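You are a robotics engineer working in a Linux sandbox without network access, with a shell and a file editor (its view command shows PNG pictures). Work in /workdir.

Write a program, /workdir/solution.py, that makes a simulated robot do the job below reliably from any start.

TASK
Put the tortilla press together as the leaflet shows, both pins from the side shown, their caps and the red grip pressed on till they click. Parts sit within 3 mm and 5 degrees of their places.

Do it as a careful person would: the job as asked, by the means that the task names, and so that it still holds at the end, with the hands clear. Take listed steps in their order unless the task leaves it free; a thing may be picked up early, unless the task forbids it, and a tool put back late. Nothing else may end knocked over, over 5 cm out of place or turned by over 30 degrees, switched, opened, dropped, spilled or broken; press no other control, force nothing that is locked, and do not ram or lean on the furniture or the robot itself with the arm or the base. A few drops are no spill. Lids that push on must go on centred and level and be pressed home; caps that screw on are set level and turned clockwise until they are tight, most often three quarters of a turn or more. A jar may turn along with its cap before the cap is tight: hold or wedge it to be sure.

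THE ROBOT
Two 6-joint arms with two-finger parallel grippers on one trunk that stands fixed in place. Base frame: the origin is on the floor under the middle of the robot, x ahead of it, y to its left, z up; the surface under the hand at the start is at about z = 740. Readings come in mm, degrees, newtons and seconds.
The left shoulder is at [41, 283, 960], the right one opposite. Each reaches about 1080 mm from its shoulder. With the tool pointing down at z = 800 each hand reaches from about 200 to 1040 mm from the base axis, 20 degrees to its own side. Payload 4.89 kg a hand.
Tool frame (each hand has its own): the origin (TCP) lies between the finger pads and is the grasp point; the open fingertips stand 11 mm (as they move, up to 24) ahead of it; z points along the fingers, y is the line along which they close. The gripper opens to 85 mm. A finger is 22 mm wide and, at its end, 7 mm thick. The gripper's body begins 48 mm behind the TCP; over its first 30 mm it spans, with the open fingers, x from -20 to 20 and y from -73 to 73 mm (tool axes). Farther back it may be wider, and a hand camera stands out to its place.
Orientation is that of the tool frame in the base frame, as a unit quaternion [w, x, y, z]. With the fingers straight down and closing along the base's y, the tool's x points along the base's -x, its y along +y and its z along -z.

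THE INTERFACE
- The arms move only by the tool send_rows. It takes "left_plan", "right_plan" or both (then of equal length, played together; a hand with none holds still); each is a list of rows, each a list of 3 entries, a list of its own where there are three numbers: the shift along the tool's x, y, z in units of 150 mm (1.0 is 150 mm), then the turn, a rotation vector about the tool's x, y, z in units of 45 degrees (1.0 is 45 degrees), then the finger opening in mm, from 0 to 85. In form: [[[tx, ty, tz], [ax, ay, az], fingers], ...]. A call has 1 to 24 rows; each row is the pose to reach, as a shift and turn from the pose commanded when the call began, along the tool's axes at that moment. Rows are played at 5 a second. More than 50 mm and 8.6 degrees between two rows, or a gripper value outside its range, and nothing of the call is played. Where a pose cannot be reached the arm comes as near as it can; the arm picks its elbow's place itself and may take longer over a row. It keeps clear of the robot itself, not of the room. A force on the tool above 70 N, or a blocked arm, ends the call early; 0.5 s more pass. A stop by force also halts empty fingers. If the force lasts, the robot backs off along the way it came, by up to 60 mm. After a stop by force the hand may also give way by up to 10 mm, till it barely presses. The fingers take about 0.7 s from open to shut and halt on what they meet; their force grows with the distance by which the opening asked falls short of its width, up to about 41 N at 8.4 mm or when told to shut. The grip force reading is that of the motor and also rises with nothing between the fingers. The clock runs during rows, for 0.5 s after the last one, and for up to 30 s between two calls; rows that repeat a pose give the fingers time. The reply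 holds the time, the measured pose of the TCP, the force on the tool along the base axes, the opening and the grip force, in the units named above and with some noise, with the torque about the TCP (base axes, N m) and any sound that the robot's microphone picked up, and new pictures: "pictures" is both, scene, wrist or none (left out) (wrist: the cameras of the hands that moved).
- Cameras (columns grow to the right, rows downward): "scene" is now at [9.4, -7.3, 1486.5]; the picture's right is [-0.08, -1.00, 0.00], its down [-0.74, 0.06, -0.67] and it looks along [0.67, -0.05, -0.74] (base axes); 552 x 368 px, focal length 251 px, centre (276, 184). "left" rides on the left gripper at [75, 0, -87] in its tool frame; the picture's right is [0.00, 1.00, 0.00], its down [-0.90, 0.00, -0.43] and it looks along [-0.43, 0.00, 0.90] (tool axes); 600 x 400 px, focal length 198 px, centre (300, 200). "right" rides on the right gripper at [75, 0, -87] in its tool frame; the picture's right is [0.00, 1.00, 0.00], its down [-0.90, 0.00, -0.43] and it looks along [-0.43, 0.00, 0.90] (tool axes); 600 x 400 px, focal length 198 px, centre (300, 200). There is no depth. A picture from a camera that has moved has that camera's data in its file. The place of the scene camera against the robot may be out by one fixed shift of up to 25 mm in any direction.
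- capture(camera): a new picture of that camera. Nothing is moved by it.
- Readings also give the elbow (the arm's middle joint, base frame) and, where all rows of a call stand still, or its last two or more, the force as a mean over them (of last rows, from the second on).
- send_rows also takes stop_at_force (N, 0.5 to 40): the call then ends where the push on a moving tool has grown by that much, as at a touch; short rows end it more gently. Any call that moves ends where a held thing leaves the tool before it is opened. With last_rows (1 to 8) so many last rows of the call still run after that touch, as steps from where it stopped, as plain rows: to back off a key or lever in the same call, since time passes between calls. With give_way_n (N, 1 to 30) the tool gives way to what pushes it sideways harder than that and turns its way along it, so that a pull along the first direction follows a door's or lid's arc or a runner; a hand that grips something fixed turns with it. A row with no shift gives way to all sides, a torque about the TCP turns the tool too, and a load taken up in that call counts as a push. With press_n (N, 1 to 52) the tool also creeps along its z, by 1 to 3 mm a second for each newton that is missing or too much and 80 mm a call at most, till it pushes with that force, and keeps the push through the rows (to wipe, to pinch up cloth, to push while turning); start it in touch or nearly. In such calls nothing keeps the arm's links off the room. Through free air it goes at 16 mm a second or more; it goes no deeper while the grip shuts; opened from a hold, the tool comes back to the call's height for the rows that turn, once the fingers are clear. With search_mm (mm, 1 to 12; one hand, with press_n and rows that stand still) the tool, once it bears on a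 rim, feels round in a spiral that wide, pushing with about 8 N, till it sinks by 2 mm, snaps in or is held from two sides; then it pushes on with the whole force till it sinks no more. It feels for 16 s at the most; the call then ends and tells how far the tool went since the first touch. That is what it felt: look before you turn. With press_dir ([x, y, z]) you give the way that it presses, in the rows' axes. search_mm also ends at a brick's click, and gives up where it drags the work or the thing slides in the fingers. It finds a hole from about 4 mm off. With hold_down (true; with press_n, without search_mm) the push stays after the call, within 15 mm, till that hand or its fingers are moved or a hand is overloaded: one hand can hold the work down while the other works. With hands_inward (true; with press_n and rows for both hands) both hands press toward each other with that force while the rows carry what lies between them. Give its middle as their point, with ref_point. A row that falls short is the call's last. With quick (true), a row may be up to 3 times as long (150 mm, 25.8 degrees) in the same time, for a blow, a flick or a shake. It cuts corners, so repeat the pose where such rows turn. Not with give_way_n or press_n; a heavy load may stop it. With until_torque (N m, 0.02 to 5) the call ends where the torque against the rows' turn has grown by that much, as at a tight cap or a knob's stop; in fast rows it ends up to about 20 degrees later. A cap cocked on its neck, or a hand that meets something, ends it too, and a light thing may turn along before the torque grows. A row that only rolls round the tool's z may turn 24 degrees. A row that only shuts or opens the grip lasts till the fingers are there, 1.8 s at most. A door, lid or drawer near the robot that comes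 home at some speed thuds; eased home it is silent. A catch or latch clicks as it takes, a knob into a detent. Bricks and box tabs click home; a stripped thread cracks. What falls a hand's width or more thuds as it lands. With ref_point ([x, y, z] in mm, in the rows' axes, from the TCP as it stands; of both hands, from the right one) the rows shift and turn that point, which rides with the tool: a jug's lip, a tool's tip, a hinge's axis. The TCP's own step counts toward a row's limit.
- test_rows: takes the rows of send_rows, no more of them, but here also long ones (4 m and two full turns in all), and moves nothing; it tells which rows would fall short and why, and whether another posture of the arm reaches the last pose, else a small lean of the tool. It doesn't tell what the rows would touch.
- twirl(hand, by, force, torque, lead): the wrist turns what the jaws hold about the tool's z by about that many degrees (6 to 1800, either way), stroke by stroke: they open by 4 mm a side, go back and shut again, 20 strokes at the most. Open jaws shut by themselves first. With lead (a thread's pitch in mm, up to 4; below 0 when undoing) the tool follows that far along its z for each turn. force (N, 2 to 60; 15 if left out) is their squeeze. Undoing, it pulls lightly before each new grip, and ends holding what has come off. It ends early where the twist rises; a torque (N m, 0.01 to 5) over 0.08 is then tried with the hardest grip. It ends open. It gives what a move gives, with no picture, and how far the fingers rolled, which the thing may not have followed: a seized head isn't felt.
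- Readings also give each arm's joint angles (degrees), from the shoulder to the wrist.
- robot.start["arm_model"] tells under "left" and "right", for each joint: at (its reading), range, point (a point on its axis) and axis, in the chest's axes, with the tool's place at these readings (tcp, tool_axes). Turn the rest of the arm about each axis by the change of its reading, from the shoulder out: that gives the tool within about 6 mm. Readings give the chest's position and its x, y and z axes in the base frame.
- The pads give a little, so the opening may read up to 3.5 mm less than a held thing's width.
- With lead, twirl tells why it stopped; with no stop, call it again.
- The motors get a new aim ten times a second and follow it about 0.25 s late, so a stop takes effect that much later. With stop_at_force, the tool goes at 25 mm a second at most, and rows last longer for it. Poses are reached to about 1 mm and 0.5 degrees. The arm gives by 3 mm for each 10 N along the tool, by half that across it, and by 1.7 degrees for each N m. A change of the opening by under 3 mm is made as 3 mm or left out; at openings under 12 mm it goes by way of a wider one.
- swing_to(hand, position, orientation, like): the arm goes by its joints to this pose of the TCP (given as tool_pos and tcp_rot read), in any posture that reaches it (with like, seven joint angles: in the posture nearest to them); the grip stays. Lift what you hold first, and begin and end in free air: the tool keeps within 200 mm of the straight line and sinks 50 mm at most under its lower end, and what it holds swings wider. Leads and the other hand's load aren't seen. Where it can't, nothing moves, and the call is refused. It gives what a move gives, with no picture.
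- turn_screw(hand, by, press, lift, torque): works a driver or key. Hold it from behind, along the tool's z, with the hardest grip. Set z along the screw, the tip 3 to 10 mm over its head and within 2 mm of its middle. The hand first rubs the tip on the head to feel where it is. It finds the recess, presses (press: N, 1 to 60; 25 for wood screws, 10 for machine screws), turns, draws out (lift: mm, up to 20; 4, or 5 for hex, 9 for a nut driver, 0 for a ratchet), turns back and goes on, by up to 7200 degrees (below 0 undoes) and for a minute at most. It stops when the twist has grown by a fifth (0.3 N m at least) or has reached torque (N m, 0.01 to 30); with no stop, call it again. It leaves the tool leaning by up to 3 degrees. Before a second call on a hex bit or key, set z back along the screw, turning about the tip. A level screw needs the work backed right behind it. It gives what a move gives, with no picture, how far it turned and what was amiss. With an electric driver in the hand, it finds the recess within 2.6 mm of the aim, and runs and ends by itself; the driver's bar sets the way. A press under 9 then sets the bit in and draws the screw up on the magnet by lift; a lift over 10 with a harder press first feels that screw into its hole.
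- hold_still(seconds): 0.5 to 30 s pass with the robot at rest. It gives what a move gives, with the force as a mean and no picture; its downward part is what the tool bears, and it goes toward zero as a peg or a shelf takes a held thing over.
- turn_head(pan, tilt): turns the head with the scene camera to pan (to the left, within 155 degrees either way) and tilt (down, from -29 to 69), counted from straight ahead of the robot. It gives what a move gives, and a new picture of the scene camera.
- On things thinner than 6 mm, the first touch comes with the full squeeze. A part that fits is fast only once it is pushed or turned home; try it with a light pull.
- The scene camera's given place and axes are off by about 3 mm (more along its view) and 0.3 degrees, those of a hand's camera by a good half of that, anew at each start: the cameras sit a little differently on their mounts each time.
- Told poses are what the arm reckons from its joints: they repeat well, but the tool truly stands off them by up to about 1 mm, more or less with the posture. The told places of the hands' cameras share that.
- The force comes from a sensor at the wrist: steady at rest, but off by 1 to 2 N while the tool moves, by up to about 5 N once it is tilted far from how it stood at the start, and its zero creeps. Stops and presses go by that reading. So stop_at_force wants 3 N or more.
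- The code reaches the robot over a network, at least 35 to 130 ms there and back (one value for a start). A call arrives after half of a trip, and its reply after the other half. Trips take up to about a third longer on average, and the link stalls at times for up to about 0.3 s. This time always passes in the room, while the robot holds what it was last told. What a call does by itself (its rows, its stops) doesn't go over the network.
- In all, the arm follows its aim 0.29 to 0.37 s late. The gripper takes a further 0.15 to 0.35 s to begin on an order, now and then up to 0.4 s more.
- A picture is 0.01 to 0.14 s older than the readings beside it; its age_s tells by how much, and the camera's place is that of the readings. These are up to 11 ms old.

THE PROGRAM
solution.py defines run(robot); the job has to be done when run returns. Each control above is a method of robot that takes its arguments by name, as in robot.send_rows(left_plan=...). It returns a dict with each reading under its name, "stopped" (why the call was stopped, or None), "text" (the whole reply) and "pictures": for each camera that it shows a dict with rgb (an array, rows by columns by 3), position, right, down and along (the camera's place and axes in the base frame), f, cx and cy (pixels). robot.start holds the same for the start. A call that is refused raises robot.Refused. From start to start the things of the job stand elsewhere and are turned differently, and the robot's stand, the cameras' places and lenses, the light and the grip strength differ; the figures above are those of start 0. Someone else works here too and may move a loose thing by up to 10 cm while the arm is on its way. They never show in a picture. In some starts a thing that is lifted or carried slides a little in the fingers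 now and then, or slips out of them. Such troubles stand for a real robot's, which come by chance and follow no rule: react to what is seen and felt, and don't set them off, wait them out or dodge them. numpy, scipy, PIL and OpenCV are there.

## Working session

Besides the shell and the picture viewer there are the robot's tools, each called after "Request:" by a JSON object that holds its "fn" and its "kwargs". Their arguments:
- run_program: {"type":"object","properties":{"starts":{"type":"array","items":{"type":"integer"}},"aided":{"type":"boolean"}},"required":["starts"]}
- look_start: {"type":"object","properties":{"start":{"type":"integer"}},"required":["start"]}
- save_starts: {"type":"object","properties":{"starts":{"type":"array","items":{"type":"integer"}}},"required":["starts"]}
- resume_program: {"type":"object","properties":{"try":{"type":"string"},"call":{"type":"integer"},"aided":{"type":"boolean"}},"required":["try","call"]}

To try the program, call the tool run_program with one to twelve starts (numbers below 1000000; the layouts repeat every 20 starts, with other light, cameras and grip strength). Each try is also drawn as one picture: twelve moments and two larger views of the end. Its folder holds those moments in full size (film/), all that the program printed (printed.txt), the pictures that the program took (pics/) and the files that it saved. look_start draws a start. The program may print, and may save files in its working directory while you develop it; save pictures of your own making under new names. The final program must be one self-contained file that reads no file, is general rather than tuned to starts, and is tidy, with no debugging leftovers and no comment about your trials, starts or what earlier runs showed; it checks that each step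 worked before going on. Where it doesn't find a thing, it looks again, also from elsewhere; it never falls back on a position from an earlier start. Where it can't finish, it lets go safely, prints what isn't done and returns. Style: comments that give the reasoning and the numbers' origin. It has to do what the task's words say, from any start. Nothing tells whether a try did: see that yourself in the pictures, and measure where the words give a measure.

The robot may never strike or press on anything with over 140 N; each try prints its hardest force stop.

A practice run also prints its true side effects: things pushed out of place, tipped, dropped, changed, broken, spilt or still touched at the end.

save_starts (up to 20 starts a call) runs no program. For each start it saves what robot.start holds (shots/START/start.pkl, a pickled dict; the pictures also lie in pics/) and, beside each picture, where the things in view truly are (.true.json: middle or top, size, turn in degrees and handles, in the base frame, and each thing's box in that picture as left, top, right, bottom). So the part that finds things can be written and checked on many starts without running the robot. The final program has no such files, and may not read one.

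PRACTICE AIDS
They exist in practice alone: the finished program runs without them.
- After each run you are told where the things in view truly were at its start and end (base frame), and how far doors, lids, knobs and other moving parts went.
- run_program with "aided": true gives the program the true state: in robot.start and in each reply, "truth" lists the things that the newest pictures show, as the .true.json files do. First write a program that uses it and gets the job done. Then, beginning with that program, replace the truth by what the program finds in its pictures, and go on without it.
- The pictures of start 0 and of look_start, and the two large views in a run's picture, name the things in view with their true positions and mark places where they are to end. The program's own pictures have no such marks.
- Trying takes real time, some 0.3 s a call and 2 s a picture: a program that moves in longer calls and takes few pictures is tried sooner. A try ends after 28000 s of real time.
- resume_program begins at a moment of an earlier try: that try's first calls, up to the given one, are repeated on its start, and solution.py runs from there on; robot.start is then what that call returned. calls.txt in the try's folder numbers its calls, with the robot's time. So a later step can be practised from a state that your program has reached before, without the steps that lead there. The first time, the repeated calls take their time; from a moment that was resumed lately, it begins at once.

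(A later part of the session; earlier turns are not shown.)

```bash
cd /workdir && cat src/e_job.py
```

```text
# ------------------------------------------------------------------ the job

class Part:
    """A loose part: the hand that takes it, the tool's poses on it (in the part's frame), the least and
    greatest finger gap on it, and its poses at rest (over the table, but for a turn about the vertical)."""

    def __init__(self, name, shape, side, grasps, widths, rests):
        self.name, self.shape, self.side = name, shape, side
        self.grasps, self.widths, self.rests = grasps, widths, rests
        self.middle = (np.vstack(shape.pieces).min(0) + np.vstack(shape.pieces).max(0)) / 2
        self.six_sided = widths[0] != widths[1]


# With the TCP 18 mm over a part's axis the fingertips end 6 mm under it, clear of what it lies on.
# The pin is held well back on its head, so that the fingers don't meet the fork before it is home.
THE_BASE = Part("base", BASE, "left", [], (44, 44), [pose()])
THE_PLATE = Part("plate", PLATE, "left", [upright((0, 0, 31), 270)], (12, 12), [pose()])
THE_LEVER = Part("lever", LEVER, "right", [upright((0, -87, 18), 90)], (16, 16), [pose(22 * Z), pose(10 * Z, X)])
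THE_PIN = Part("pin", PIN, "right", [upright((12, 0, 18), 180)], (16, 18.5), [pose(15 * Z), pose(8 * Z, -5 * Y)])
THE_CAP = Part("cap", CAP, "left", [upright((5, 0, 17.5), 0)], (16, 18.5), [pose(8 * Z)])
THE_GRIP = Part("grip", GRIP, "right", [upright((5, 0, 18), 0)], (23, 26.6), [pose(11.5 * Z)])

CRUISE = 115        # TCP over the table on the way: what it holds then clears the tall fork (68 mm)


def level(T):
    """A frame rolled about its x axis till its y axis is level: round parts fit in any roll."""
    return T @ pose(turn=-np.degrees(np.arctan2(T[2, 1], T[2, 2])) * X)


def pusher(T, lean):
    """The tool that pushes with its shut fingertips on the origin of T, along T's -x.

    It leans back, out of the other hand's way; its camera is then on top and looks along the push.
    """
    return T @ pose(turn=lean * Y) @ upright((0, 0, 0), 180) @ pose((-9.5, 0, -22.5))


class Job:
    def __init__(self, robot):
        self.left, self.right = Hand(robot, "left"), Hand(robot, "right")
        self.left.other, self.right.other = self.right, self.left
        self.hands = {"left": self.left, "right": self.right}
        self.table = 740.0      # as told; the first fit of the base refines it
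        self.base = None        # the base's pose as last seen
        self.mounted = {}       # by name: (part, its seat in the base's frame)
        self.overview = []
        self.surveys = 0

    # ---- looking

    def travel(self, hand, goal, opening=None):
        hand.travel(goal, self.table + CRUISE, opening)

    def park(self, hand):
        self.travel(hand, upright((480, 340 * hand.outward, self.table + 200)))

    def calibrate(self):
        """Calibrate each camera, with the pads in front of bare table."""
        for hand in self.hands.values():
            results = []
            for x, y, side in ((380, 200, 180), (380, 330, 180), (420, 250, 180 + 90 * hand.outward)):
                self.travel(hand, upright((x, y * hand.outward, self.table + 130), side), 85)
                results.append(hand.calibrate())
                if results[-1][0] > 0.8:
                    break
            match, mount = max(results, key=lambda r: r[0])
            if match < 0.5:
                raise Trouble(f"the {hand.side} camera does not show its fingers")
            hand.mount = mount

    def survey(self):
        """Picture the whole table from above the leaflet's top, each time from other places."""
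        x, y = ((0, 0), (-70, 90), (-120, -70))[self.surveys % 3]
        self.surveys += 1
        self.overview, self.emptied = [], []
        for ahead in (490, 760):
            for hand in self.hands.values():
                self.travel(hand, upright((ahead + x, (210 + y) * hand.outward, self.table + 290)), 85)
            self.overview += [hand.look() for hand in self.hands.values()]

    def press(self, slack=1.5):
        """The base and what is on it, by name, each with the play that it has."""
        if self.base is None:
            return {}
        bodies = {"base": Body(BASE, self.base, (slack, slack, 1, 0.1, 0.1, slack / 2))}
        for name, (part, seat) in self.mounted.items():
            play = (3, 1.5, 1, 15, 1.5, 2) if part.six_sided else (2, 2, 1, 0.3, 0.3, 2)
            bodies[name] = Body(part.shape, self.base @ seat, play)
        return bodies

    def refine(self, part, guess, views, turns):
        """The best fit of a part near a guess, out of its ways of resting and these turns about its middle."""
        others = [Body(b.shape, b.T) for b in self.press().values()] if part is not THE_BASE else []
        middle, bodies = carry(guess, part.middle), []
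        for rest, turn in itertools.product(part.rests, turns):
            T = pose(self.table * Z, (heading(guess) + turn) * Z) @ rest
            # Along the line of sight the outline stays where it is.
            ray, shift = middle - views[-1].T[:3, 3], middle - carry(T, part.middle)
            bodies.append(Body(part.shape, pose(shift - ray * shift[2] / ray[2]) @ T, (8, 8, 1.5, 0.5, 0.5, 15)))
            fit([bodies[-1], *others], views, 6)
        return max(bodies, key=lambda b: b.match)

    def recognise(self, part, view, around, radius):
        """The likeliest pose of a part in a view, with its merit (search score and match, up to 2)."""
        found = [(0, None)]
        hiders = self.press().values() if part is not THE_BASE else ()
        turns = range(0, 360, 45) if part is THE_CAP else (0, 180) if part in (THE_BASE, THE_GRIP) else (0,)
        for score, T in view.search(part.shape, raised(part.rests[0], self.table), around, radius, hiders):
            middle = carry(T, part.middle)
            if view in self.overview and any(norm(middle - place) < 25 for place in self.emptied):
                continue
            if score > 0.3 and self.hands[part.side].arm(upright(middle))[1] < 1100:
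                body = self.refine(part, T, [view], turns)
                found.append((score + body.match, body.T))
        return max(found, key=lambda f: f[0])

    def spot(self, part):
        """Roughly where a part lies, by the overview."""
        merit, T = max((self.recognise(part, view, view.T[:3, 3] + 130 * X, 330) for view in self.overview),
                       key=lambda f: f[0])
        if merit < 0.9:
            raise Trouble(f"no {part.name} is in sight")
        return T

    def inspect(self, hand):
        """Look down on both forks and fit the whole press."""
        self.park(hand.other)
        views = []
        for y in (15, 135):
            self.travel(hand, self.base @ upright((0, y, CRUISE + 10), 270), 85)
            views.append(hand.look((0.3, 0.3, 0.3, 0.05, 0.05, 0.05)))
        bodies = self.press(slack=8)
        fit(list(bodies.values()), views, 14)
        if bodies["base"].match < 0.4:
            raise Trouble("the base is not where it was")
        self.base = bodies["base"].T
        return bodies

    def faults(self, bodies, name):
        """By how much the ends of a mounted part are off their places, along the base's axes."""
        part, seat = self.mounted[name]
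        corners = np.vstack(part.shape.pieces)
        along = X if part.six_sided else Y
        ends = [(corners @ along).min() * along, (corners @ along).max() * along]
        return carry(inv(self.base) @ bodies[name].T, ends) - carry(seat, ends)

    # ---- the base

    def find_base(self):
        T = self.spot(THE_BASE)
        views = [view for view in self.overview if abs(view.T[1, 3] - T[1, 3]) < 450]
        bodies = [Body(BASE, T @ pose(turn=turn * Z), (10, 10, 5, 0.1, 0.1, 10)) for turn in (0, 180)]
        for body in bodies:
            fit([body], views, 5)
        self.base = max(bodies, key=lambda b: b.match).T
        self.table = self.base[2, 3]

    def clearance(self):
        """A function that tells how far points on the table lie from all things but the base."""
        xs, ys = np.arange(200, 1000, 4.), np.arange(-400, 400, 4.)
        shadow = Body(Shape("black", turned(Z, (0, 95), (23, 95)), box(-34, 34, -126, 128, 0, 70)), self.base)
        charts = [view.chart("any", xs, ys, self.table, [shadow]) for view in self.overview]
        taken = np.fmin.reduce(charts)
        local = carry(inv(self.base), np.stack(np.meshgrid(xs, ys, [self.table], indexing="ij"), -1)[:, :, 0])
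        taken = np.where(np.isnan(taken), norm(local, axis=-1) > 200, taken > 0.6)
        distance = 4 * ndimage.distance_transform_edt(~ndimage.binary_opening(taken, np.ones((2, 2))))
        return lambda p: ndimage.map_coordinates(distance, [(p[..., 0] - xs[0]) / 4, (p[..., 1] - ys[0]) / 4], order=1)

    def plan_drag(self):
        """Where to put the base: a straight slide and a turn on the spot that keep it best clear of all."""
        clear = self.clearance()
        # Circles that cover the base with the fingers on a fork, and the hands' lanes to the low fork.
        body = np.array([[0, 0, 0, 83], [0, -95, 0, 36], [0, 97, 0, 36]])
        lanes = np.array([[x, -99, 0, 20] for x in (-100, -60, 60, 100, 125)])
        room = lambda T, circles: (clear(carry(T, circles[:, :3])) - circles[:, 3]).min()
        turn = wrap(-90 - heading(self.base))
        plans = []
        for x, y in itertools.product(range(460, 641, 15), range(-75, 76, 15)):
            shift = np.r_[(x, y) - self.base[:2, 3], 0]
            slide = min(room(pose(t * shift) @ self.base, body) + 20 * (1 - t) for t in np.linspace(0.15, 1, 10))
            spin = min(room(pose(shift) @ self.base @ pose(turn=t * turn * Z), body) for t in np.linspace(0, 1, 13))
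            work = room(pose((x, y, self.table), -90 * Z), np.vstack([body, lanes]))
            plans.append((min(slide, spin, work, 30) + min(work, 60) / 5 - np.hypot(x - 540, y) / 30, shift))
        return max(plans, key=lambda p: p[0])[1], turn

    def place_base(self):
        """Slide the base (2 kg, nothing to lift it by) in front of the robot, with the tall fork away from it.

        There the right hand reaches the pins' side of both forks, and the left hand the caps' side.
        """
        self.find_base()
        shift, turn = self.plan_drag()
        hole = min((LOW, TALL), key=lambda h: carry(self.base, h)[0])
        ways = []
        for hand, side, way in itertools.product(self.hands.values(), (90, 270), (turn, turn - 360 * np.sign(turn))):
            grasp = upright(hole, side)
            path = [self.base @ grasp] + [pose(shift) @ self.base @ pose(turn=t * way * Z) @ grasp
                                          for t in np.linspace(0, 1, int(abs(way) / 4) + 2)]
            wrist = np.abs(np.unwrap([hand.wrist(T) for T in path], period=360)).max()
            stretch = max(hand.arm(T)[1] for T in path)
            ways.append((100 * (max(wrist - 168, 0) + max(stretch - 880, 0)) + abs(way) + wrist / 3, hand, grasp, path))
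        _, hand, grasp, path = min(ways, key=lambda w: w[0])
        self.park(hand.other)
        self.travel(hand, raised(path[0], self.table + CRUISE + 15 - path[0][2, 3]), 85)
        body = self.refine(THE_BASE, self.base, [hand.look()], (0, 180))
        if body.match < 0.4 or norm(twist(inv(self.base) @ body.T)) > 12:
            raise Trouble("the base is not where it was")
        path = [T @ inv(path[0]) @ body.T @ grasp for T in path]
        hand.opening = 66
        hand.move(raised(path[0], 45))
        if hand.move(path[0], touch=6):
            raise Trouble("the fingers met something at the base's fork")
        hand.grip(0)
        if abs(hand.gap - 44) > 4:
            raise Trouble("the fingers missed the base's fork")
        hand.move(*path[1:], step=12)
        hand.grip(66)
        self.base = pose((*(hand.T @ inv(grasp))[:2, 3], self.table), heading(hand.T @ inv(grasp)) * Z)
        self.inspect(self.left)
        if abs(wrap(heading(self.base) + 90)) > 15:
            raise Trouble("the base did not follow the hand")

    # ---- taking and laying down

    def grasp_on(self, hand, part, T):
        """The part's grasp that suits the wrist, and the tool's pose for it."""
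        grasp = min(part.grasps, key=lambda g: abs(hand.wrist(T @ g)) > 165)
        wrist = hand.wrist(T @ grasp)
        # Short of the wrist's stop the closing fingers turn the part the rest of the way.
        return grasp, T @ grasp @ pose(turn=(wrist - np.clip(wrist, -171, 171)) * Z)

    def take(self, part, T=None):
        """Find a part, look at it closely and pick it up."""
        hand = self.hands[part.side]
        self.park(hand.other)
        opening = part.widths[1] + 16
        views = []
        if T is None:
            around = carry(self.spot(part), part.middle)
            self.travel(hand, upright((around[0], around[1], self.table + 150)), 85)
            views.append(hand.look())
            merit, T = self.recognise(part, views[0], around, 110)
            if merit < 0.9:
                raise Trouble(f"the {part.name} is not where it was")
            for _ in range(3):
                tool = self.grasp_on(hand, part, T)[1]
                self.travel(hand, raised(tool, 45), 60)
                views.append(hand.look((0.3, 0.3, 0.3, 0.05, 0.05, 0.05)))
                turns = range(0, 360, 90) if part is THE_CAP else (0, 180) if part is THE_GRIP else (0,)
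                body = self.refine(part, T, views, turns)
                change, T = twist(inv(T) @ body.T), body.T
                fit([Body(part.shape, T), check := Body(part.shape, T, (1, 1, 0.3, 0.1, 0.1, 1))][1:], views[-1:], 3)
                print("  last view %.2f" % check.match)
                if min(body.match, check.match) < 0.35:
                    raise Trouble(f"the {part.name} is not where it was")
                if norm(change[:3]) < 8 and norm(change[3:]) < 20:
                    break
        grasp, tool = self.grasp_on(hand, part, T)
        hand.opening = opening
        hand.move(raised(tool, 28))
        if hand.move(tool, touch=5) and hand.T[2, 3] - tool[2, 3] > 2.5:
            raise Trouble(f"the fingers met something at the {part.name}")
        hand.grip(0)
        if not part.widths[0] - 1.5 < hand.gap < part.widths[1] + 1.5:
            raise Trouble(f"the fingers missed the {part.name}")
        hand.part, hand.held, hand.source = part, inv(grasp), T
        self.emptied.append(carry(T, part.middle))
        return hand

    def let_go(self, hand):
        hand.grip(min(hand.gap + 12, 85))
        hand.move(raised(hand.aim, 30), step=15)

    def recover(self):
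        """Lay what is held back where it came from, open the fingers and lift the hands."""
        for hand in self.hands.values():
            if hand.part:
                tool = hand.source @ inv(hand.held)
                self.travel(hand, raised(tool, 25))
                hand.move(raised(tool, -8), touch=4)
            if hand.opening == 0 and hand.gap > 5:
                self.let_go(hand)
            self.park(hand)

    # ---- putting together

    def sight(self, hand, watched):
        """Measure how the part lies in the fingers, and the press beside it in the same pictures.

        The hand's own camera looks down on both; the other one, if it watches, adds the heights.
        """
        part = hand.part
        views = [hand.look()] + ([hand.other.look((1.5, 1.5, 1.5, 0.15, 0.15, 0.15))] if watched else [])
        bodies = self.press()
        # A six-sided part is taken across its corners; a smaller gap tells that it has rolled onto its flats.
        roll = pose(turn=30 * X * (part.six_sided and hand.gap < np.mean(part.widths)))
        axes = np.abs(hand.held[:3, :3].T)
        play = np.r_[axes @ (4, 0.4, 4), axes @ (8 if part.six_sided else 0.5, 5, 0.8)]
        fixed = [Body(b.shape, b.T) for b in bodies.values()]
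        tries = []
        for x, z in ((0, 0), (0, -6), (0, 6), (-7, 0), (7, 0)):
            tries.append(Body(part.shape, hand.T @ pose((x, 0, z)) @ hand.held @ roll, play))
            fit([tries[-1], *fixed], [copy.copy(view) for view in views])
            if tries[-1].match > 0.75:
                break
        held = max(tries, key=lambda b: b.match)
        fit([held, *bodies.values()], views, 5)
        if held.match < 0.3:
            raise Trouble(f"the {part.name} does not lie in the fingers as it should")
        if bodies["base"].match < 0.25:
            raise Trouble("the base is not where it was")
        self.base = bodies["base"].T
        hand.held = inv(hand.T) @ (level(held.T) if part.six_sided else held.T)
        return bodies, roll

    def lay_in(self, part, seat):
        """Lay the plate or the lever on the press with its eye between a fork's cheeks."""
        T = None
        for _ in range(4):
            hand = self.take(part, T)
            for _ in range(3):
                # 28 mm up, the eye is just over the cheeks.
                self.travel(hand, raised(self.base @ seat @ inv(hand.held), 28))
                self.sight(hand, watched=False)
                tool = self.base @ seat @ inv(hand.held)
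                hand.move(raised(tool, 26))
                hand.move(raised(tool, -4), touch=4)
                if hand.T[2, 3] - tool[2, 3] < 5:
                    break
            else:
                raise Trouble(f"the {part.name}'s eye does not enter the fork")
            self.let_go(hand)
            self.mounted[part.name] = part, seat
            bodies = self.inspect(hand)
            faults = np.abs(self.faults(bodies, part.name)).max(0)
            if bodies[part.name].match > 0.3 and (faults < (2, 1.3, 3)).all():
                return
            del self.mounted[part.name]
            T = bodies[part.name].T
        raise Trouble(f"the {part.name} does not lie right")

    def slide_in(self, hand, onto, seat, way, short, watched=True):
        """Slide the held pin, cap or grip along its axis to its seat, given in the frame of the body `onto`.

        It starts `way` mm out, and has gone in if it is stopped no more than `short` mm from the seat.
        """
        part = hand.part
        target = self.press()[onto].T
        for _ in range(4):
            tool = lambda out: level(target @ seat) @ pose(out * X) @ inv(hand.held)
            if norm(hand.T[:3, 3] - tool(way)[:3, 3]) > 20:
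                self.travel(hand, tool(way))
            bodies, roll = self.sight(hand, watched)
            target = level(bodies[onto].T) if onto.startswith("pin") else bodies[onto].T
            watching = hand.other.aim
            if part is THE_PIN:      # the camera would meet the watching hand
                hand.other.move(watching @ pose(-110 * Z))
            hand.move(tool(way - 5))
            hand.move(tool(0), touch=6)
            if (inv(tool(0)) @ hand.T)[:3, 3] @ hand.held[:3, 0] < short:
                return roll
            hand.move(tool(way), step=10)
            hand.other.move(watching)
        raise Trouble(f"the {part.name} does not go on")

    def squeeze(self, contacts):
        """Push from both sides with the shut fingertips till it clicks. The base would slide at 7 N.

        The arms give by 3 mm for each 10 N, so each step adds 5 N; a push fit takes 45 N at most.
        """
        hands = list(contacts)
        ways = {hand: -T[:3, 0] for hand, T in contacts.items()}
        starts, rest = {hand: hand.aim for hand in hands}, {hand: hand.force for hand in hands}
        for step in np.arange(1.5, 28, 1.5):
            if hands[0].clicked or max((rest[hand] - hand.force) @ ways[hand] for hand in hands) > 54:
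                break
            play({hand: [pose(step * ways[hand]) @ starts[hand]] * 2 for hand in hands})
        play({hand: hand.route([pose(-8 * ways[hand]) @ starts[hand]], 4) for hand in hands})

    def pin(self, name, hole):
        seat = pose(hole + 22 * X)
        hand = self.take(THE_PIN)
        self.travel(hand.other, pusher(self.base @ pose(hole - 50 * X, 180 * Z), 50), 0)
        roll = self.slide_in(hand, "base", seat, 55 + 20, 8)
        self.let_go(hand)
        self.mounted[name] = THE_PIN, seat @ roll

    def cap(self, name, pin, hole):
        seat = pose(hole - 31 * X, 180 * Z)
        hand = self.take(THE_CAP)
        head = self.base @ pose(hole + 39 * X)
        self.travel(hand.other, pusher(head @ pose(15 * X), 50), 0)
        hand.other.move(pusher(head, 50), touch=4)
        hand.clicked = False
        roll = self.slide_in(hand, pin, pose(-53 * X, 180 * Z), 11 + 16, 5)
        self.let_go(hand)
        self.mounted[name] = THE_CAP, seat @ roll
        end = self.base @ seat @ pose(8.5 * X)
        self.travel(hand, pusher(end @ pose(15 * X), 50), 0)
        hand.move(pusher(end, 50), touch=4)
        self.squeeze({hand: end, hand.other: head})

    def grip(self):
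        seat = pose(-200 * Y, -90 * Z)
        hand = self.take(THE_GRIP)
        self.travel(hand.other, pusher(self.base @ pose(TALL + (-75, -245, 0), 180 * Z), 50), 0)
        hand.clicked = False
        roll = self.slide_in(hand, "lever", seat, 50 + 15, 25)
        self.let_go(hand)
        self.mounted["grip"] = THE_GRIP, pose(TALL) @ seat @ roll
        post, end = self.base @ pose((0, 115, 48), 90 * Z), self.base @ pose(TALL) @ seat @ pose(35 * X)
        for hand, T, out in ((self.left, post, 12), (self.right, end, 35)):
            self.travel(hand, pusher(T @ pose(out * X), 15), 0)
            hand.move(pusher(T, 15), touch=4)
        self.squeeze({self.right: end, self.left: post})

    def centre(self, part):
        """The hinges have play, 2.5 degrees either way: closing the fingers on a part sets it straight."""
        hand = self.hands[part.side]
        for _ in range(3):
            bodies = self.inspect(hand)
            if np.abs(self.faults(bodies, part.name)[:, 0]).max() < 2:
                return
            tool = self.base @ self.mounted[part.name][1] @ part.grasps[0]
            self.travel(hand, raised(tool, 30), 40)
            hand.move(tool, touch=5)
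            hand.grip(0)
            self.let_go(hand)


def run(robot):
    job = Job(robot)
    steps = [("cameras", job.calibrate), ("survey", job.survey), ("base", job.place_base),
             ("plate", lambda: job.lay_in(THE_PLATE, pose(23 * Z))),
             ("pin 1", lambda: job.pin("pin 1", LOW)), ("cap 1", lambda: job.cap("cap 1", "pin 1", LOW)),
             ("centre plate", lambda: job.centre(THE_PLATE)),
             ("lever", lambda: job.lay_in(THE_LEVER, pose(TALL))),
             ("pin 2", lambda: job.pin("pin 2", TALL)), ("cap 2", lambda: job.cap("cap 2", "pin 2", TALL)),
             ("grip", job.grip), ("centre lever", lambda: job.centre(THE_LEVER))]
    for name, step in steps:
        for attempt in range(4):
            try:
                print("==", name)
                step()
                break
            except Trouble as trouble:
                print(f"{name}: {trouble}")
                job.recover()
                job.survey()
        else:
            print("not done:", name)
            break
    job.recover()
```

```bash
cd /workdir && cat dev/wrap.py dev/rp.py dev/lg.sh tmp/show.py; ls runs
```

```text
# ---- development wrapper (not part of the final program)
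import pickle, sys, traceback
np.set_printoptions(precision=1, suppress=True, linewidth=200)
_out = open('log.txt', 'w'); _print = print
def print(*a, **k):
    _print(*a, file=_out, flush=True)
    if a and not str(a[0]).startswith((' ', '==')): _print('%.0fs' % _clock[0], *a)
_n = [0]; _truth = {}; _clock = [0]
_KEY = {id(BASE): ('press base', [0, 1, 34]), id(PLATE): ('press plate', [0, -13, 13.5]), id(LEVER): ('press lever', [0, -102.5, 0]),
        id(PIN): ('hinge pin', [-19, 0, 0]), id(CAP): ('pin cap', [0, 0, 0]), id(GRIP): ('lever grip', [0, 0, 0])}
class _Robot:
    def __init__(s, r): s.r = r; s.start = r.start; s.Refused = r.Refused
    def capture(s, camera):
        r = s.r.capture(camera=camera); _n[0] += 1
        p = r['pictures'][camera]; p['n'] = _n[0]; p['truth'] = r.get('truth') or []
        cv2.imwrite('v%03d.png' % _n[0], p['rgb'][..., ::-1])
        return r
    def send_rows(s, **k):
        r = s.r.send_rows(**k); _clock[0] = r['clock']
        extra = [l for l in r['text'].split('\n') if not l.startswith(('left_', 'right_', 'chest', 'head pan', 'clock', 'stopped in row')) and 'joints allow' not in l]
        who = sys._getframe(2).f_code.co_name
        if r['stopped'] or extra or k.get('stop_at_force') or who in ('grip', 'squeeze'):
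            print('   %.0fs' % r['clock'], sys._getframe(3).f_code.co_name if who in ('move', 'grip') else who, *['%s %s F %s gap %s' % (h[0], np.array(r[h + '_tool_pos']), np.array(r[h + '_ft_force']), r[h + '_finger_gap']) for h in ('left', 'right') if h + '_plan' in k],
                  'TOUCH' if r['stopped'] and 'as was asked;' in r['stopped'] else (r['stopped'] or ''), extra or '')
        return r
_vinit = View.__init__
def _v(s, picture, *a, **k):
    _vinit(s, picture, *a, **k); s.n = picture.get('n'); s.truth = picture.get('truth', [])
View.__init__ = _v
def _cmp(b, views):
    if id(b.shape) not in _KEY: return ''
    name, c0 = _KEY[id(b.shape)]; c = carry(b.T, c0)
    ts = [t for v in views for t in v.truth if t['name'] == name]
    if not ts: return '%s %.2f at %s' % (name.split()[-1], b.match, c)
    t = min(ts[::-1], key=lambda t: norm(c - t['centre']))
    return '%s %.2f e %s %.1f t%d' % (name.split()[-1], b.match, c - t['centre'], wrap(heading(b.T) - t['yaw']), t['tilt'])
_fit = fit; _last = [None]; _log = []
def _sh(b): return _KEY[id(b.shape)][0] if id(b.shape) in _KEY else (b.shape.colour, b.shape.pieces)
def fit(bodies, views, reach=8):
    rec = dict(who=[sys._getframe(i).f_code.co_name for i in (1, 2)], reach=reach, bodies=[[_sh(b), b.T, b.play] for b in bodies],
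               views=[[v.n, v.T, v.play, [(_sh(h), h.T) for h in v.hiders], v.f] for v in views])
    _fit(bodies, views, reach); _last[0] = (bodies, views)
    rec['after'] = [(b.T, b.match) for b in bodies]; rec['vafter'] = [v.T for v in views]; rec['truth'] = [v.truth for v in views]; _log.append(rec)
    if rec['who'][0] in ('inspect', 'find_base') or rec['who'][0] == 'sight' and reach == 5:
        print('  fit', len(_log) - 1, rec['who'][0], [v.n for v in views], ' | '.join(_cmp(b, views) for b in bodies))
_refine = Job.refine
def _r(s, part, guess, views, turns):
    k = len(_log); b = _refine(s, part, guess, views, turns)
    if sys._getframe(1).f_code.co_name != 'recognise':
        print('  refine', k, [v.n for v in views], _cmp(b, views), np.array([100 * r['after'][0][1] for r in _log[k:]]).astype(int))
    return b
Job.refine = _r
_rec = Job.recognise
def _rc(s, part, view, around, radius):
    m, T = _rec(s, part, view, around, radius)
    if radius < 200 or m > .7: print('  recognise', view.n, '%.2f' % m, '' if T is None else _cmp(Body(part.shape, T), [view]))
    return m, T
Job.recognise = _rc
_sight = Job.sight
def _s(s, hand, *a, **k):
    r = _sight(s, hand, *a, **k); print('  slid', min((twist(hand.held @ g) for g in hand.part.grasps), key=norm), 'gap', hand.gap); return r
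Job.sight = _s
_cal = Hand.calibrate
def _c(s):
    r = _cal(s); print('  mount', s.side, '%.2f' % r[0], r[1][:3, 3]); return r
Hand.calibrate = _c
_faults = Job.faults
def _f(s, b, n):
    r = _faults(s, b, n); print('  faults', n, r.ravel()); return r
Job.faults = _f
_run = run
def run(robot):
    try: _run(_Robot(robot))
    except Exception: print(traceback.format_exc())
    finally: pickle.dump(_log, open('fits.pkl', 'wb'))
# replay of recorded fits: exec after vt.py
SH={'press base':BASE,'press plate':PLATE,'press lever':LEVER,'hinge pin':PIN,'pin cap':CAP,'lever grip':GRIP}
C0={'press base':[0,1,34],'press plate':[0,-13,13.5],'press lever':[0,-102.5,0],'hinge pin':[-19,0,0],'pin cap':[0,0,0],'lever grip':[0,0,0]}
def rundir(r):
    return glob.glob('/workdir/runs/%03d_*'%r)[0] if isinstance(r,int) else '/workdir/runs/%03d_start%s'%(int(r.split('.')[0]),r.split('.')[1])
_F={}
def fits(r):
    if r not in _F: _F[r]=pickle.load(open(rundir(r)+'/fits.pkl','rb'))
    return _F[r]
def shp(s): return SH[s] if isinstance(s,str) else Shape(s[0],*s[1])
def pic(r,n,f): return dict(rgb=cv2.imread(rundir(r)+'/v%03d.png'%n)[...,::-1].copy(),f=f,cx=300.,cy=200.)
def load(r,k,after=False):
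    rec=fits(r)[k]
    views=[View(pic(r,n,f),rec['vafter'][i] if after else T,[Body(shp(s),H) for s,H in hid],play) for i,(n,T,play,hid,f) in enumerate(rec['views'])]
    bodies=[Body(shp(s),rec['after'][i][0] if after else T,play) for i,(s,T,play) in enumerate(rec['bodies'])]
    for b,(s,_,_) in zip(bodies,rec['bodies']): b.name=s
    for v,t,w in zip(views,rec['truth'],rec['views']): v.truth=t; v.n=w[0]
    return bodies,views
def err(b,views):
    c=carry(b.T,C0[b.name]); ts=[t for v in views for t in v.truth if t['name']==b.name]
    if not ts: return np.full(3,np.nan),None
    t=min(ts[::-1],key=lambda t:norm(c-t['centre'])); return c-t['centre'],t
#!/bin/bash
# lg.sh run start from to [width]
sed -n "/== $3/,/== $4/p" /workdir/runs/$(printf %03d $1)_start$2/log.txt | cut -c1-${5:-200}
exec(open('/workdir/dev/vt.py').read()); exec(open('/workdir/dev/rp.py').read())
# usage: show.py out cols size run.start:fit[:full][:raw][:x,y,h] ...
out,cols,size=sys.argv[1],int(sys.argv[2]),int(sys.argv[3]);T=[]
for a in sys.argv[4:]:
    p=a.split(':');b,v=load(p[0],int(p[1]),True)
    crops=[np.array(eval(q),float) for q in p[2:] if ',' in q]
    for i,w in enumerate(v):
        crop=np.array((0,-100,600,500)) if 'full' in p else None
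        if crops: c=crops[min(i,len(crops)-1)];crop=np.r_[c[:2]-c[2],c[:2]+c[2]]
        im=draw(w,[] if 'raw' in p else b,crop=crop,size=size)
        im=cv2.resize(im,(size,size));cv2.putText(im,':'.join(p[:2])+' v%d'%w.n,(4,14),0,.45,(255,255,255));T.append(im)
sheet(T,out,cols)
002_start7
003_start0
004_start0
005_start0
006_start0
007_start0
008_start0
009_start0
010_start0
011_start0
012_start0
013_start1
013_start2
013_start3
013_start4
013_start5
013_start7
014_start1
014_start4
015_start3
016_start7
```

```bash
cd /workdir && ls runs/012_start0 | head -30 && cat runs/012_start0/log.txt | cut -c1-210 | head -150
```

```text
calls.txt
film
film.png
fits.pkl
pics
printed.txt
solution.py
v001.png
v002.png
v003.png
v004.png
v005.png
v006.png
v007.png
v008.png
v009.png
v010.png
v011.png
v012.png
v013.png
v014.png
v015.png
v016.png
v017.png
v018.png
v019.png
v020.png
v021.png
v022.png
v023.pngcat: runs/012_start0/log.txt: No such file or directory
```

View /workdir/start0/pics/000_scene.png

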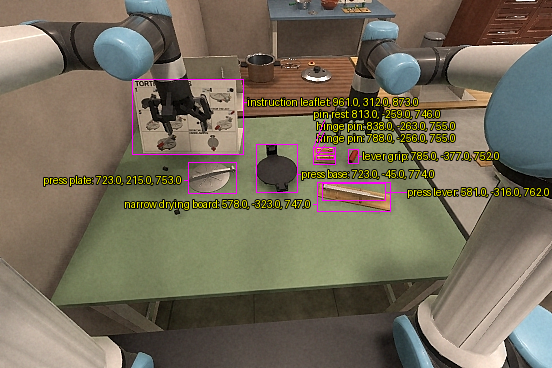

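```bash
cd /workdir && cat runs/013_start5/log.txt | cut -c1-200 | head -220
```

```text
== cameras
  mount left 0.92 [ 72.7   0.7 -87.7]
  mount right 0.61 [ 74.2   0.1 -87.2]
  mount right 0.57 [ 74.2   0.1 -87.3]
  mount right 0.56 [ 74.2   0.1 -87.1]
== survey
== base
  recognise 6 1.51 base 0.00 e [ 0.5 -0.6 -0.8] 0.1 t0
  recognise 8 1.28 base 0.00 e [ 0.7 -0.3 -0.4] -0.1 t0
  fit 8 find_base [5, 6, 7, 8] base 0.78 e [ 0.6 -0.6 -0. ] 0.1 t0
  fit 9 find_base [5, 6, 7, 8] base 0.58 e [ 2.4 -1.1 -0. ] -179.9 t0
  refine 10 [9] base 0.91 e [ 0.1 -0.1 -0.3] -0.0 t0 [90 78]
   43s place_base r [526.6 -57.9 796.1] F [-0.3  0.1  0.9] gap 65.9  
   45s place_base r [526.3 -58.3 796.1] F [-1.2  0.2  1.8] gap 44.1  
   53s place_base r [503.6 103.6 797.6] F [-0.4 -0.3  0.5] gap 0.0 stopped in row 5 (right hand): the held thing left the tool; the commanded pose is now the measured one 
base: stopped in row 5 (right hand): the held thing left the tool; the commanded pose is now the measured one
== base
  recognise 13 1.42 base 0.00 e [ 0.7 -1.  -0.4] 0.2 t0
  fit 16 find_base [10, 11, 12, 13] base 0.74 e [ 0.6 -1.  -0.5] 0.2 t0
  fit 17 find_base [10, 11, 12, 13] base 0.57 e [ 1.6 -2.4 -0.5] -179.9 t0
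  refine 18 [14] base 0.83 e [ 0.1  0.7 -0.7] 0.2 t0 [82 67]
   84s place_base r [494.3  71.  796.6] F [0.  0.  0.8] gap 66.3  
   87s place_base r [493.8  71.1 796.5] F [-0.9  0.9  0.2] gap 44.1  
   99s place_base r [638.6 -14.6 794.1] F [-0.1  0.3  0.2] gap 65.5  
  fit 20 inspect [15, 16] base 0.03 e [58.9 15.5 -0.5] -34.5 t0
base: the base is not where it was
== base
  recognise 18 1.50 base 0.00 e [ 0.6 -0.4 -1. ] 0.4 t0
  fit 23 find_base [17, 18, 19, 20] base 0.82 e [ 0.5 -0.3 -1. ] 0.3 t0
  fit 24 find_base [17, 18, 19, 20] base 0.65 e [-1.  -1.3 -1. ] -179.6 t0
  refine 25 [21] base 0.95 e [ 0.9  0.5 -0.9] 0.2 t0 [95 75]
   139s place_base r [403.5 -83.5 772.4] F [-0.3 -0.1  0.6] gap 66.3  
   141s place_base r [403.3 -83.5 772.4] F [-0.2 -0.6  0.6] gap 44.1  
   147s place_base r [436.1 -14.6 772. ] F [-0.4  0.   0. ] gap 66.3  
  fit 27 inspect [22, 23] base 0.91 e [ 1.1  0.5 -0.3] -0.2 t0
== plate
  recognise 17 1.56 plate 0.00 e [ 5.3 -1.4 -0.7] 1.6 t0
  recognise 19 1.80 plate 0.00 e [ 2.  -0.5 -1.2] 0.1 t0
  recognise 20 1.58 plate 0.00 e [-8.7 -9.2 -1.8] 68.0 t0
  recognise 24 1.82 plate 0.00 e [1.1 0.1 0.5] 0.0 t0
  refine 33 [24, 25] plate 0.87 e [1.2 0.1 0. ] -0.2 t0 [87]
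  last view 0.85
   171s take l [716.9 147.3 771.5] F [-0.2  0.9  2.9] gap 28.5  
   173s take l [716.5 147.1 771.9] F [-1.  -0.1  3.9] gap 12.1  
  fit 36 sight [26] plate 0.80 e [1.4 0.4 0.4] -0.5 t1 | base 0.86 e [ 1.   0.4 -0.9] -0.2 t0
  slid [ 0.7  0.1  4.8  0.1 -1.3  0.2] gap 12.1
   181s lay_in l [529.   -6.5 799.3] F [ 0.5 -0.5 -3.9] gap 12.1 TOUCH 
   183s let_go l [529.1  -6.5 799.5] F [0.  0.1 0. ] gap 24.6  
  fit 37 inspect [27, 28] base 0.80 e [ 1.8  0.6 -0.6] -0.2 t0 | plate 0.90 e [1.4 0.4 0.3] 0.3 t0
  faults plate [ 1.1 -0.5  0.5 -0.5 -0.5  0.3]
== pin 1
  recognise 20 1.16 pin 0.00 e [ 9.1 -3.4 -9.5] -4.4 t90
  recognise 29 1.24 pin 0.00 e [ 1.1 -1.8 -1.4] -0.4 t90
  refine 52 [29, 30] pin 0.70 e [ 0.7 -2.9 -6.1] -0.0 t90 [66 70]
  last view 0.67
   210s take r [ 863.6 -204.6  771.1] F [-1.6  0.   4. ] gap 34.3  
   212s take r [ 864.6 -204.7  772.3] F [-0.2  0.2  5.9] gap 17.9  
  fit 56 sight [31, 32] pin 0.79 e [ 0.1 -3.9 -3.6] -0.5 t85 | base 0.52 e [ 1.4 -0.1 -2.5] -0.0 t0 | plate 0.79 e [ 3.  -1.2 -1.1] -1.0 t0
  slid [-1.1 -0.   2.9 -0.   4.4  0.1] gap 17.9
   230s slide_in r [431.3 -48.8 790.5] F [-1.3 -1.5  0. ] gap 17.9 TOUCH 
   232s let_go r [431.1 -48.9 790.7] F [-1.7 -0.7  1.1] gap 30.4  
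== cap 1
  recognise 17 1.59 cap 0.00 e [ 2.4 -0.5 -1. ] 0.2 t90
  recognise 18 0.95 cap 0.00 e [-119.2 -369.9   -1. ] 57.8 t90
  recognise 19 1.71 cap 0.00 e [ 1.7 -0.  -1. ] -1.6 t90
  recognise 33 1.57 cap 0.00 e [ 1.3 -0.2 -0.9] -0.2 t90
  refine 145 [33, 34] cap 0.88 e [ 0.4 -0.3  1.2] 0.6 t90 [88 52 75 53]
  last view 0.83
   262s take l [589.2 372.6 766.8] F [ 0.2 -0.1  0.2] gap 34.7  
   264s take l [589.3 372.6 766.8] F [0.3 0.  0.1] gap 18.3  
   271s cap r [433.8 -76.9 777.9] F [ 0.7 -1.3 -2.6] gap 0.0  
  fit 155 sight [35, 36] cap 0.49 e [ 0.  -2.7 -1.5] -107.9 t90 | base 0.33 e [ 1.6 -1.6 -3.5] -0.3 t0 | plate 0.75 e [ 2.8 -3.8  0.5] 1.2 t0 | pin 0.82 e [ 0.9 -4.5 -2. ] 91.6 t90
  slid [-2.3  0.1  3.   0.1  0.5  0. ] gap 18.3
   280s slide_in l [425.7  23.1 791.2] F [0.1 5.4 1.3] gap 18.3  
   282s let_go l [426.3  21.1 791.5] F [ 0.9  0.4 -0.3] gap 30.0  
   293s cap l [425.6  52.9 776.5] F [1.4 1.4 0.5] gap 0.0 TOUCH 
   295s squeeze l [425.3  52.1 776.4] F [1.4 5.  0.1] gap 0.0 r [434. -77. 778.] F [ 0.  -4.  -2.7] gap 0.0  
   296s squeeze l [425.4  51.8 776.3] F [1.4 9.3 0.6] gap 0.0 r [433.8 -76.5 778.1] F [ 0.4 -9.3 -2.7] gap 0.0  
   297s squeeze l [425.7  51.3 776.3] F [ 0.8 13.1  0.4] gap 0.0 r [433.9 -76.4 778.3] F [  0.4 -13.6  -2.7] gap 0.0  
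   298s squeeze l [425.5  51.  776.8] F [ 0.3 14.3  0.2] gap 0.0 r [434.3 -76.1 778.4] F [ -0.5 -16.4  -2.8] gap 0.0  ['heard: snap']
   300s squeeze l [425.2  60.3 776.9] F [1.6 0.4 0.4] gap 0.0 r [434.3 -84.8 777.6] F [ 0.3  0.4 -2.4] gap 0.0  
== centre plate
  fit 156 inspect [37, 38] base 0.81 e [ 2.  -0.3 -1.3] -0.2 t0 | plate 0.90 e [ 0.9 -0.3 -0.3] 0.3 t0 | pin 0.92 e [-0.2 -0.7 -3.4] 85.9 t89 | cap 0.95 e [-0.2  1.  -3.3] -98.0 t89
  faults plate [ 1.  -0.1  0.5 -1.  -0.2  0.6]
== lever
  recognise 18 1.05 lever 0.00 e [ 17.  -13.9 -14.3] -0.3 t90
  recognise 19 0.77 lever 0.00 e [347.6 467.4  -1. ] -152.3 t90
  recognise 20 1.21 lever 0.00 e [ -4.  -12.4 -16. ] -0.0 t90
  recognise 39 1.14 lever 0.00 e [-0.2  0.3 -2.1] 0.2 t90
  refine 167 [39, 40] lever 0.50 e [ 0.3 -0.5 -4.6] 0.5 t90 [50 47]
  last view 0.48
   332s take r [ 513.9 -330.7  775.7] F [-0.9  0.3  0.1] gap 32.4  
   334s take r [ 513.9 -330.7  775.7] F [-0.5  0.   0.1] gap 16.0  
  fit 171 sight [41] lever 0.84 e [ -0.2  -0.1 -10.8] -0.1 t89 | base 0.84 e [-0.  -0.7 -1.1] -0.0 t0 | plate 0.98 e [-0.7 -0.   0.4] -0.4 t0 | pin 0.00 e [ 1.4 -0.8 -1.3] 85.8 t89 | cap 0.00 e [ 1.2 
  slid [-1.8  0.3  5.4  0.   5.3 -0.1] gap 16.0
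   348s lay_in r [542.7  -4.8 818.8] F [-0.4 -0.4 -1.2] gap 16.0 TOUCH 
   350s let_go r [542.8  -4.7 818.7] F [-0.1 -0.3 -0.5] gap 28.1  
  fit 172 inspect [42, 43] base 0.62 e [ 0.8 -0.7 -0.8] -0.1 t0 | plate 0.96 e [ 0.3 -0.6 -0.1] 0.1 t0 | pin 0.94 e [-0.3 -1.1 -1.2] 86.1 t89 | cap 0.92 e [-0.4 -0.  -1.2] -98.2 t89 | lever 0.55 e [ 0
  faults lever [-0.9 -0.4 -0.5  0.3 -0.4 -0.3]
== pin 2
  recognise 20 1.16 pin 0.00 e [ 9.1 -3.4 -9.5] -4.4 t90
  recognise 44 1.22 pin 0.00 e [-0.1 -1.2 -1.3] -2.7 t90
  refine 183 [44, 45] pin 0.69 e [-0.7 -1.3  0.1] -2.9 t90 [68 65]
  last view 0.67
   379s take r [ 904.6 -215.1  773.4] F [-0.6  0.1  0.4] gap 34.3  
   381s take r [ 904.6 -215.1  773.6] F [-0.5  0.   0.5] gap 18.3  
  fit 187 sight [46, 47] pin 0.87 e [ 0.5 -1.5  0.2] 117.6 t90 | base 0.44 e [ 0.8 -0.   0.1] -0.6 t0 | plate 0.89 e [-1.2 -0.8  0.2] 0.0 t0 | pin 0.96 e [-0.3 -0.2 -0.7] 86.0 t89 | cap 0.99 e [-0.9  
  slid [-0.2  0.1  0.1  0.1 -0.2 -0.1] gap 18.3
   396s slide_in r [633.5 -85.8 814.8] F [-0.3  0.3 -0.1] gap 18.3 TOUCH 
  fit 189 sight [48, 49] pin 0.88 e [ 0.2 -1.  -0.1] 69.1 t90 | base 0.46 e [0.7 0.2 0.2] -0.7 t0 | plate 0.90 e [-1.2 -0.6  0.4] -0.2 t0 | pin 0.94 e [ 0.4  0.6 -0.1] 85.6 t89 | cap 0.99 e [-0.2  0.7
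  slid [-0.4  0.1  0.   0.2 -0.  -0.1] gap 18.3
   406s slide_in r [632.6 -73.4 814.8] F [-1.3  0.  -0.8] gap 18.3 TOUCH 
  fit 191 sight [50, 51] pin 0.89 e [ 0.8 -1.7  0.7] 57.2 t90 | base 0.47 e [0.9 0.2 0.4] -0.8 t0 | plate 0.91 e [-1.  -0.6  0.5] -0.2 t0 | pin 0.94 e [0.5 0.5 0.1] 85.6 t89 | cap 0.99 e [0.  0.7 0.4]
  slid [-0.4  0.1  0.   0.2  0.2 -0.2] gap 18.3
   417s slide_in r [629.8 -34.  814.9] F [-1.  -1.  -0.3] gap 18.3  
   419s let_go r [629.7 -34.  814.9] F [-0.4 -0.8 -0.4] gap 30.4  
== cap 2
  recognise 17 1.59 cap 0.00 e [ 2.4 -0.5 -1. ] 0.2 t90
  recognise 18 0.95 cap 0.00 e [-119.2 -369.9   -1. ] 57.8 t90
  recognise 19 1.58 cap 0.00 e [ 1.6  0.2 -1. ] -0.3 t90
  recognise 52 1.57 cap 0.00 e [ 1.7 -0.3 -0.9] 0.0 t90
  refine 264 [52, 53] cap 0.88 e [ 0.6 -0.2  1.4] -0.0 t90 [87 51 80 52]
  last view 0.84
   452s take l [531.3 275.3 766.9] F [0.2 0.7 0.9] gap 34.7  
   454s take l [531.3 275.3 766.9] F [0.1 0.8 0.8] gap 18.3  
   462s cap r [631.8 -63.  804.9] F [-0.9 -2.4 -2.5] gap 0.0  
  fit 270 sight [54, 55] cap 0.98 e [ 0.4 -0.8  0.7] 29.0 t90 | base 0.35 e [-0.  -1.3 -0.1] -0.1 t0 | plate 0.89 e [-1.1 -2.3  1.4] -0.6 t0 | pin 0.92 e [ 0.5 -2.3  0.8] 85.1 t89 | cap 0.93 e [-1.6 -
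  slid [-1.1  0.1  1.2  0.2  0.3  0. ] gap 18.3
   469s slide_in l [625.5  37.6 815.3] F [0.6 4.7 1. ] gap 18.3  
   471s let_go l [625.2  36.7 815.3] F [0.5 0.  0.3] gap 30.0  
   482s cap l [623.3  66.5 803. ] F [1.2 2.8 0.4] gap 0.0 TOUCH 
   484s squeeze l [623.2  66.8 803. ] F [1.  4.8 0.6] gap 0.0 r [632.  -62.8 805.2] F [ 0.6 -5.2 -2.8] gap 0.0  
   485s squeeze l [623.8  66.5 803.2] F [0.1 9.5 0.8] gap 0.0 r [632.  -62.7 805.4] F [ 0.5 -8.9 -2.7] gap 0.0  
   486s squeeze l [623.5  66.3 803.2] F [ 0.4 12.7  1. ] gap 0.0 r [632.4 -62.5 805.6] F [  0.7 -11.6  -2.9] gap 0.0  
   487s squeeze l [623.8  66.1 803.3] F [-0.6 15.9  0.8] gap 0.0 r [632.6 -62.5 805.8] F [ -0.4 -14.7  -2.9] gap 0.0  
   488s squeeze l [623.6  65.3 803.8] F [-1.4 20.   1.3] gap 0.0 r [632.5 -62.3 805.7] F [ -0.4 -20.3  -2.1] gap 0.0  ['heard: snap']
   490s squeeze l [622.9  74.9 803.2] F [1.9 0.2 0.8] gap 0.0 r [632.2 -70.7 805.3] F [-0.6  0.7 -2.4] gap 0.0  
== grip
  recognise 20 1.73 grip 0.00 e [ 0.7 -1.4 -1.5] 0.5 t90
  recognise 56 1.87 grip 0.00 e [ 1.  -0.5 -2.2] 0.3 t90
  refine 275 [56, 57] grip 0.98 e [ 0.5 -0.4 -1. ] 0.3 t90 [98 91]
  last view 0.99
   511s take r [ 782.4 -376.1  769.3] F [-0.2 -0.1  0.2] gap 42.5  
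   513s take r [ 782.4 -376.1  769.3] F [ 0.1 -0.3  0.3] gap 25.4  
  fit 283 sight [58, 59] grip 0.71 e [ 0.7  0.5 -0.2] -1.8 t90 | base 0.36 e [ 0.7 -0.1 -0.8] -0.5 t0 | plate 0.82 e [ 2.6 -1.6  0.8] -0.2 t0 | pin 0.83 e [-0.2  0.2  0.1] 86.1 t89 | cap 0.00 e [-0.9 
  slid [ 0.4  0.1 -0.4  0.1  0.6 -0.3] gap 25.4
   531s slide_in r [424.3 -12.2 814.6] F [-6.2 -0.5 -0.9] gap 26.5  
   534s let_go r [424.1 -12.2 814.6] F [-0.3  0.1 -0.1] gap 38.6  
   542s grip l [659.2   2.1 805.6] F [ 1.7 -0.3  0. ] gap 0.0 TOUCH 
   552s grip r [376.4 -15.8 815.9] F [-2.2  0.1  0.3] gap 0.0 TOUCH 
   553s squeeze l [659.2   2.2 805.7] F [ 3.6 -1.3  0.1] gap 0.0 r [376.6 -16.  815.9] F [-3.7  0.5  0.3] gap 0.0  
   554s squeeze l [658.9   2.2 805.8] F [ 9.3 -0.2  0.2] gap 0.0 r [377.1 -15.5 815.6] F [-9.5 -0.6  1.3] gap 0.0  
   555s squeeze l [658.8   2.2 805.8] F [12.7 -1.1  0.3] gap 0.0 r [377.4 -15.4 815.5] F [-13.   -0.8   1.9] gap 0.0  
   557s squeeze l [658.7   2.3 805.9] F [17.7 -2.1  0.3] gap 0.0 r [377.6 -15.5 815.3] F [-16.2  -0.8   2.7] gap 0.0  
   558s squeeze l [658.8   2.2 806.1] F [20.7 -0.2  0.4] gap 0.0 r [378.8 -15.8 815.6] F [-17.4  -1.1   3.2] gap 0.0  ['heard: snap']
   560s squeeze l [667.5   2.5 805.3] F [-0.3 -0.2  0.6] gap 0.0 r [368.1 -16.2 815.8] F [-0.5  0.6 -0.3] gap 0.0  
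== centre lever
  fit 284 inspect [60, 61] base 0.51 e [ 1.1 -0.8 -0.6] -0.1 t0 | plate 0.98 e [ 0.5 -0.6 -0.1] -0.2 t0 | pin 0.83 e [ 0.2 -1.1 -0.4] 84.8 t89 | cap 0.94 e [-0.  -0.5 -0.5] -100.2 t89 | lever 0.60 e [
  faults lever [ 1.9  1.  -0.5 -0.3  1.  -0.5]
```

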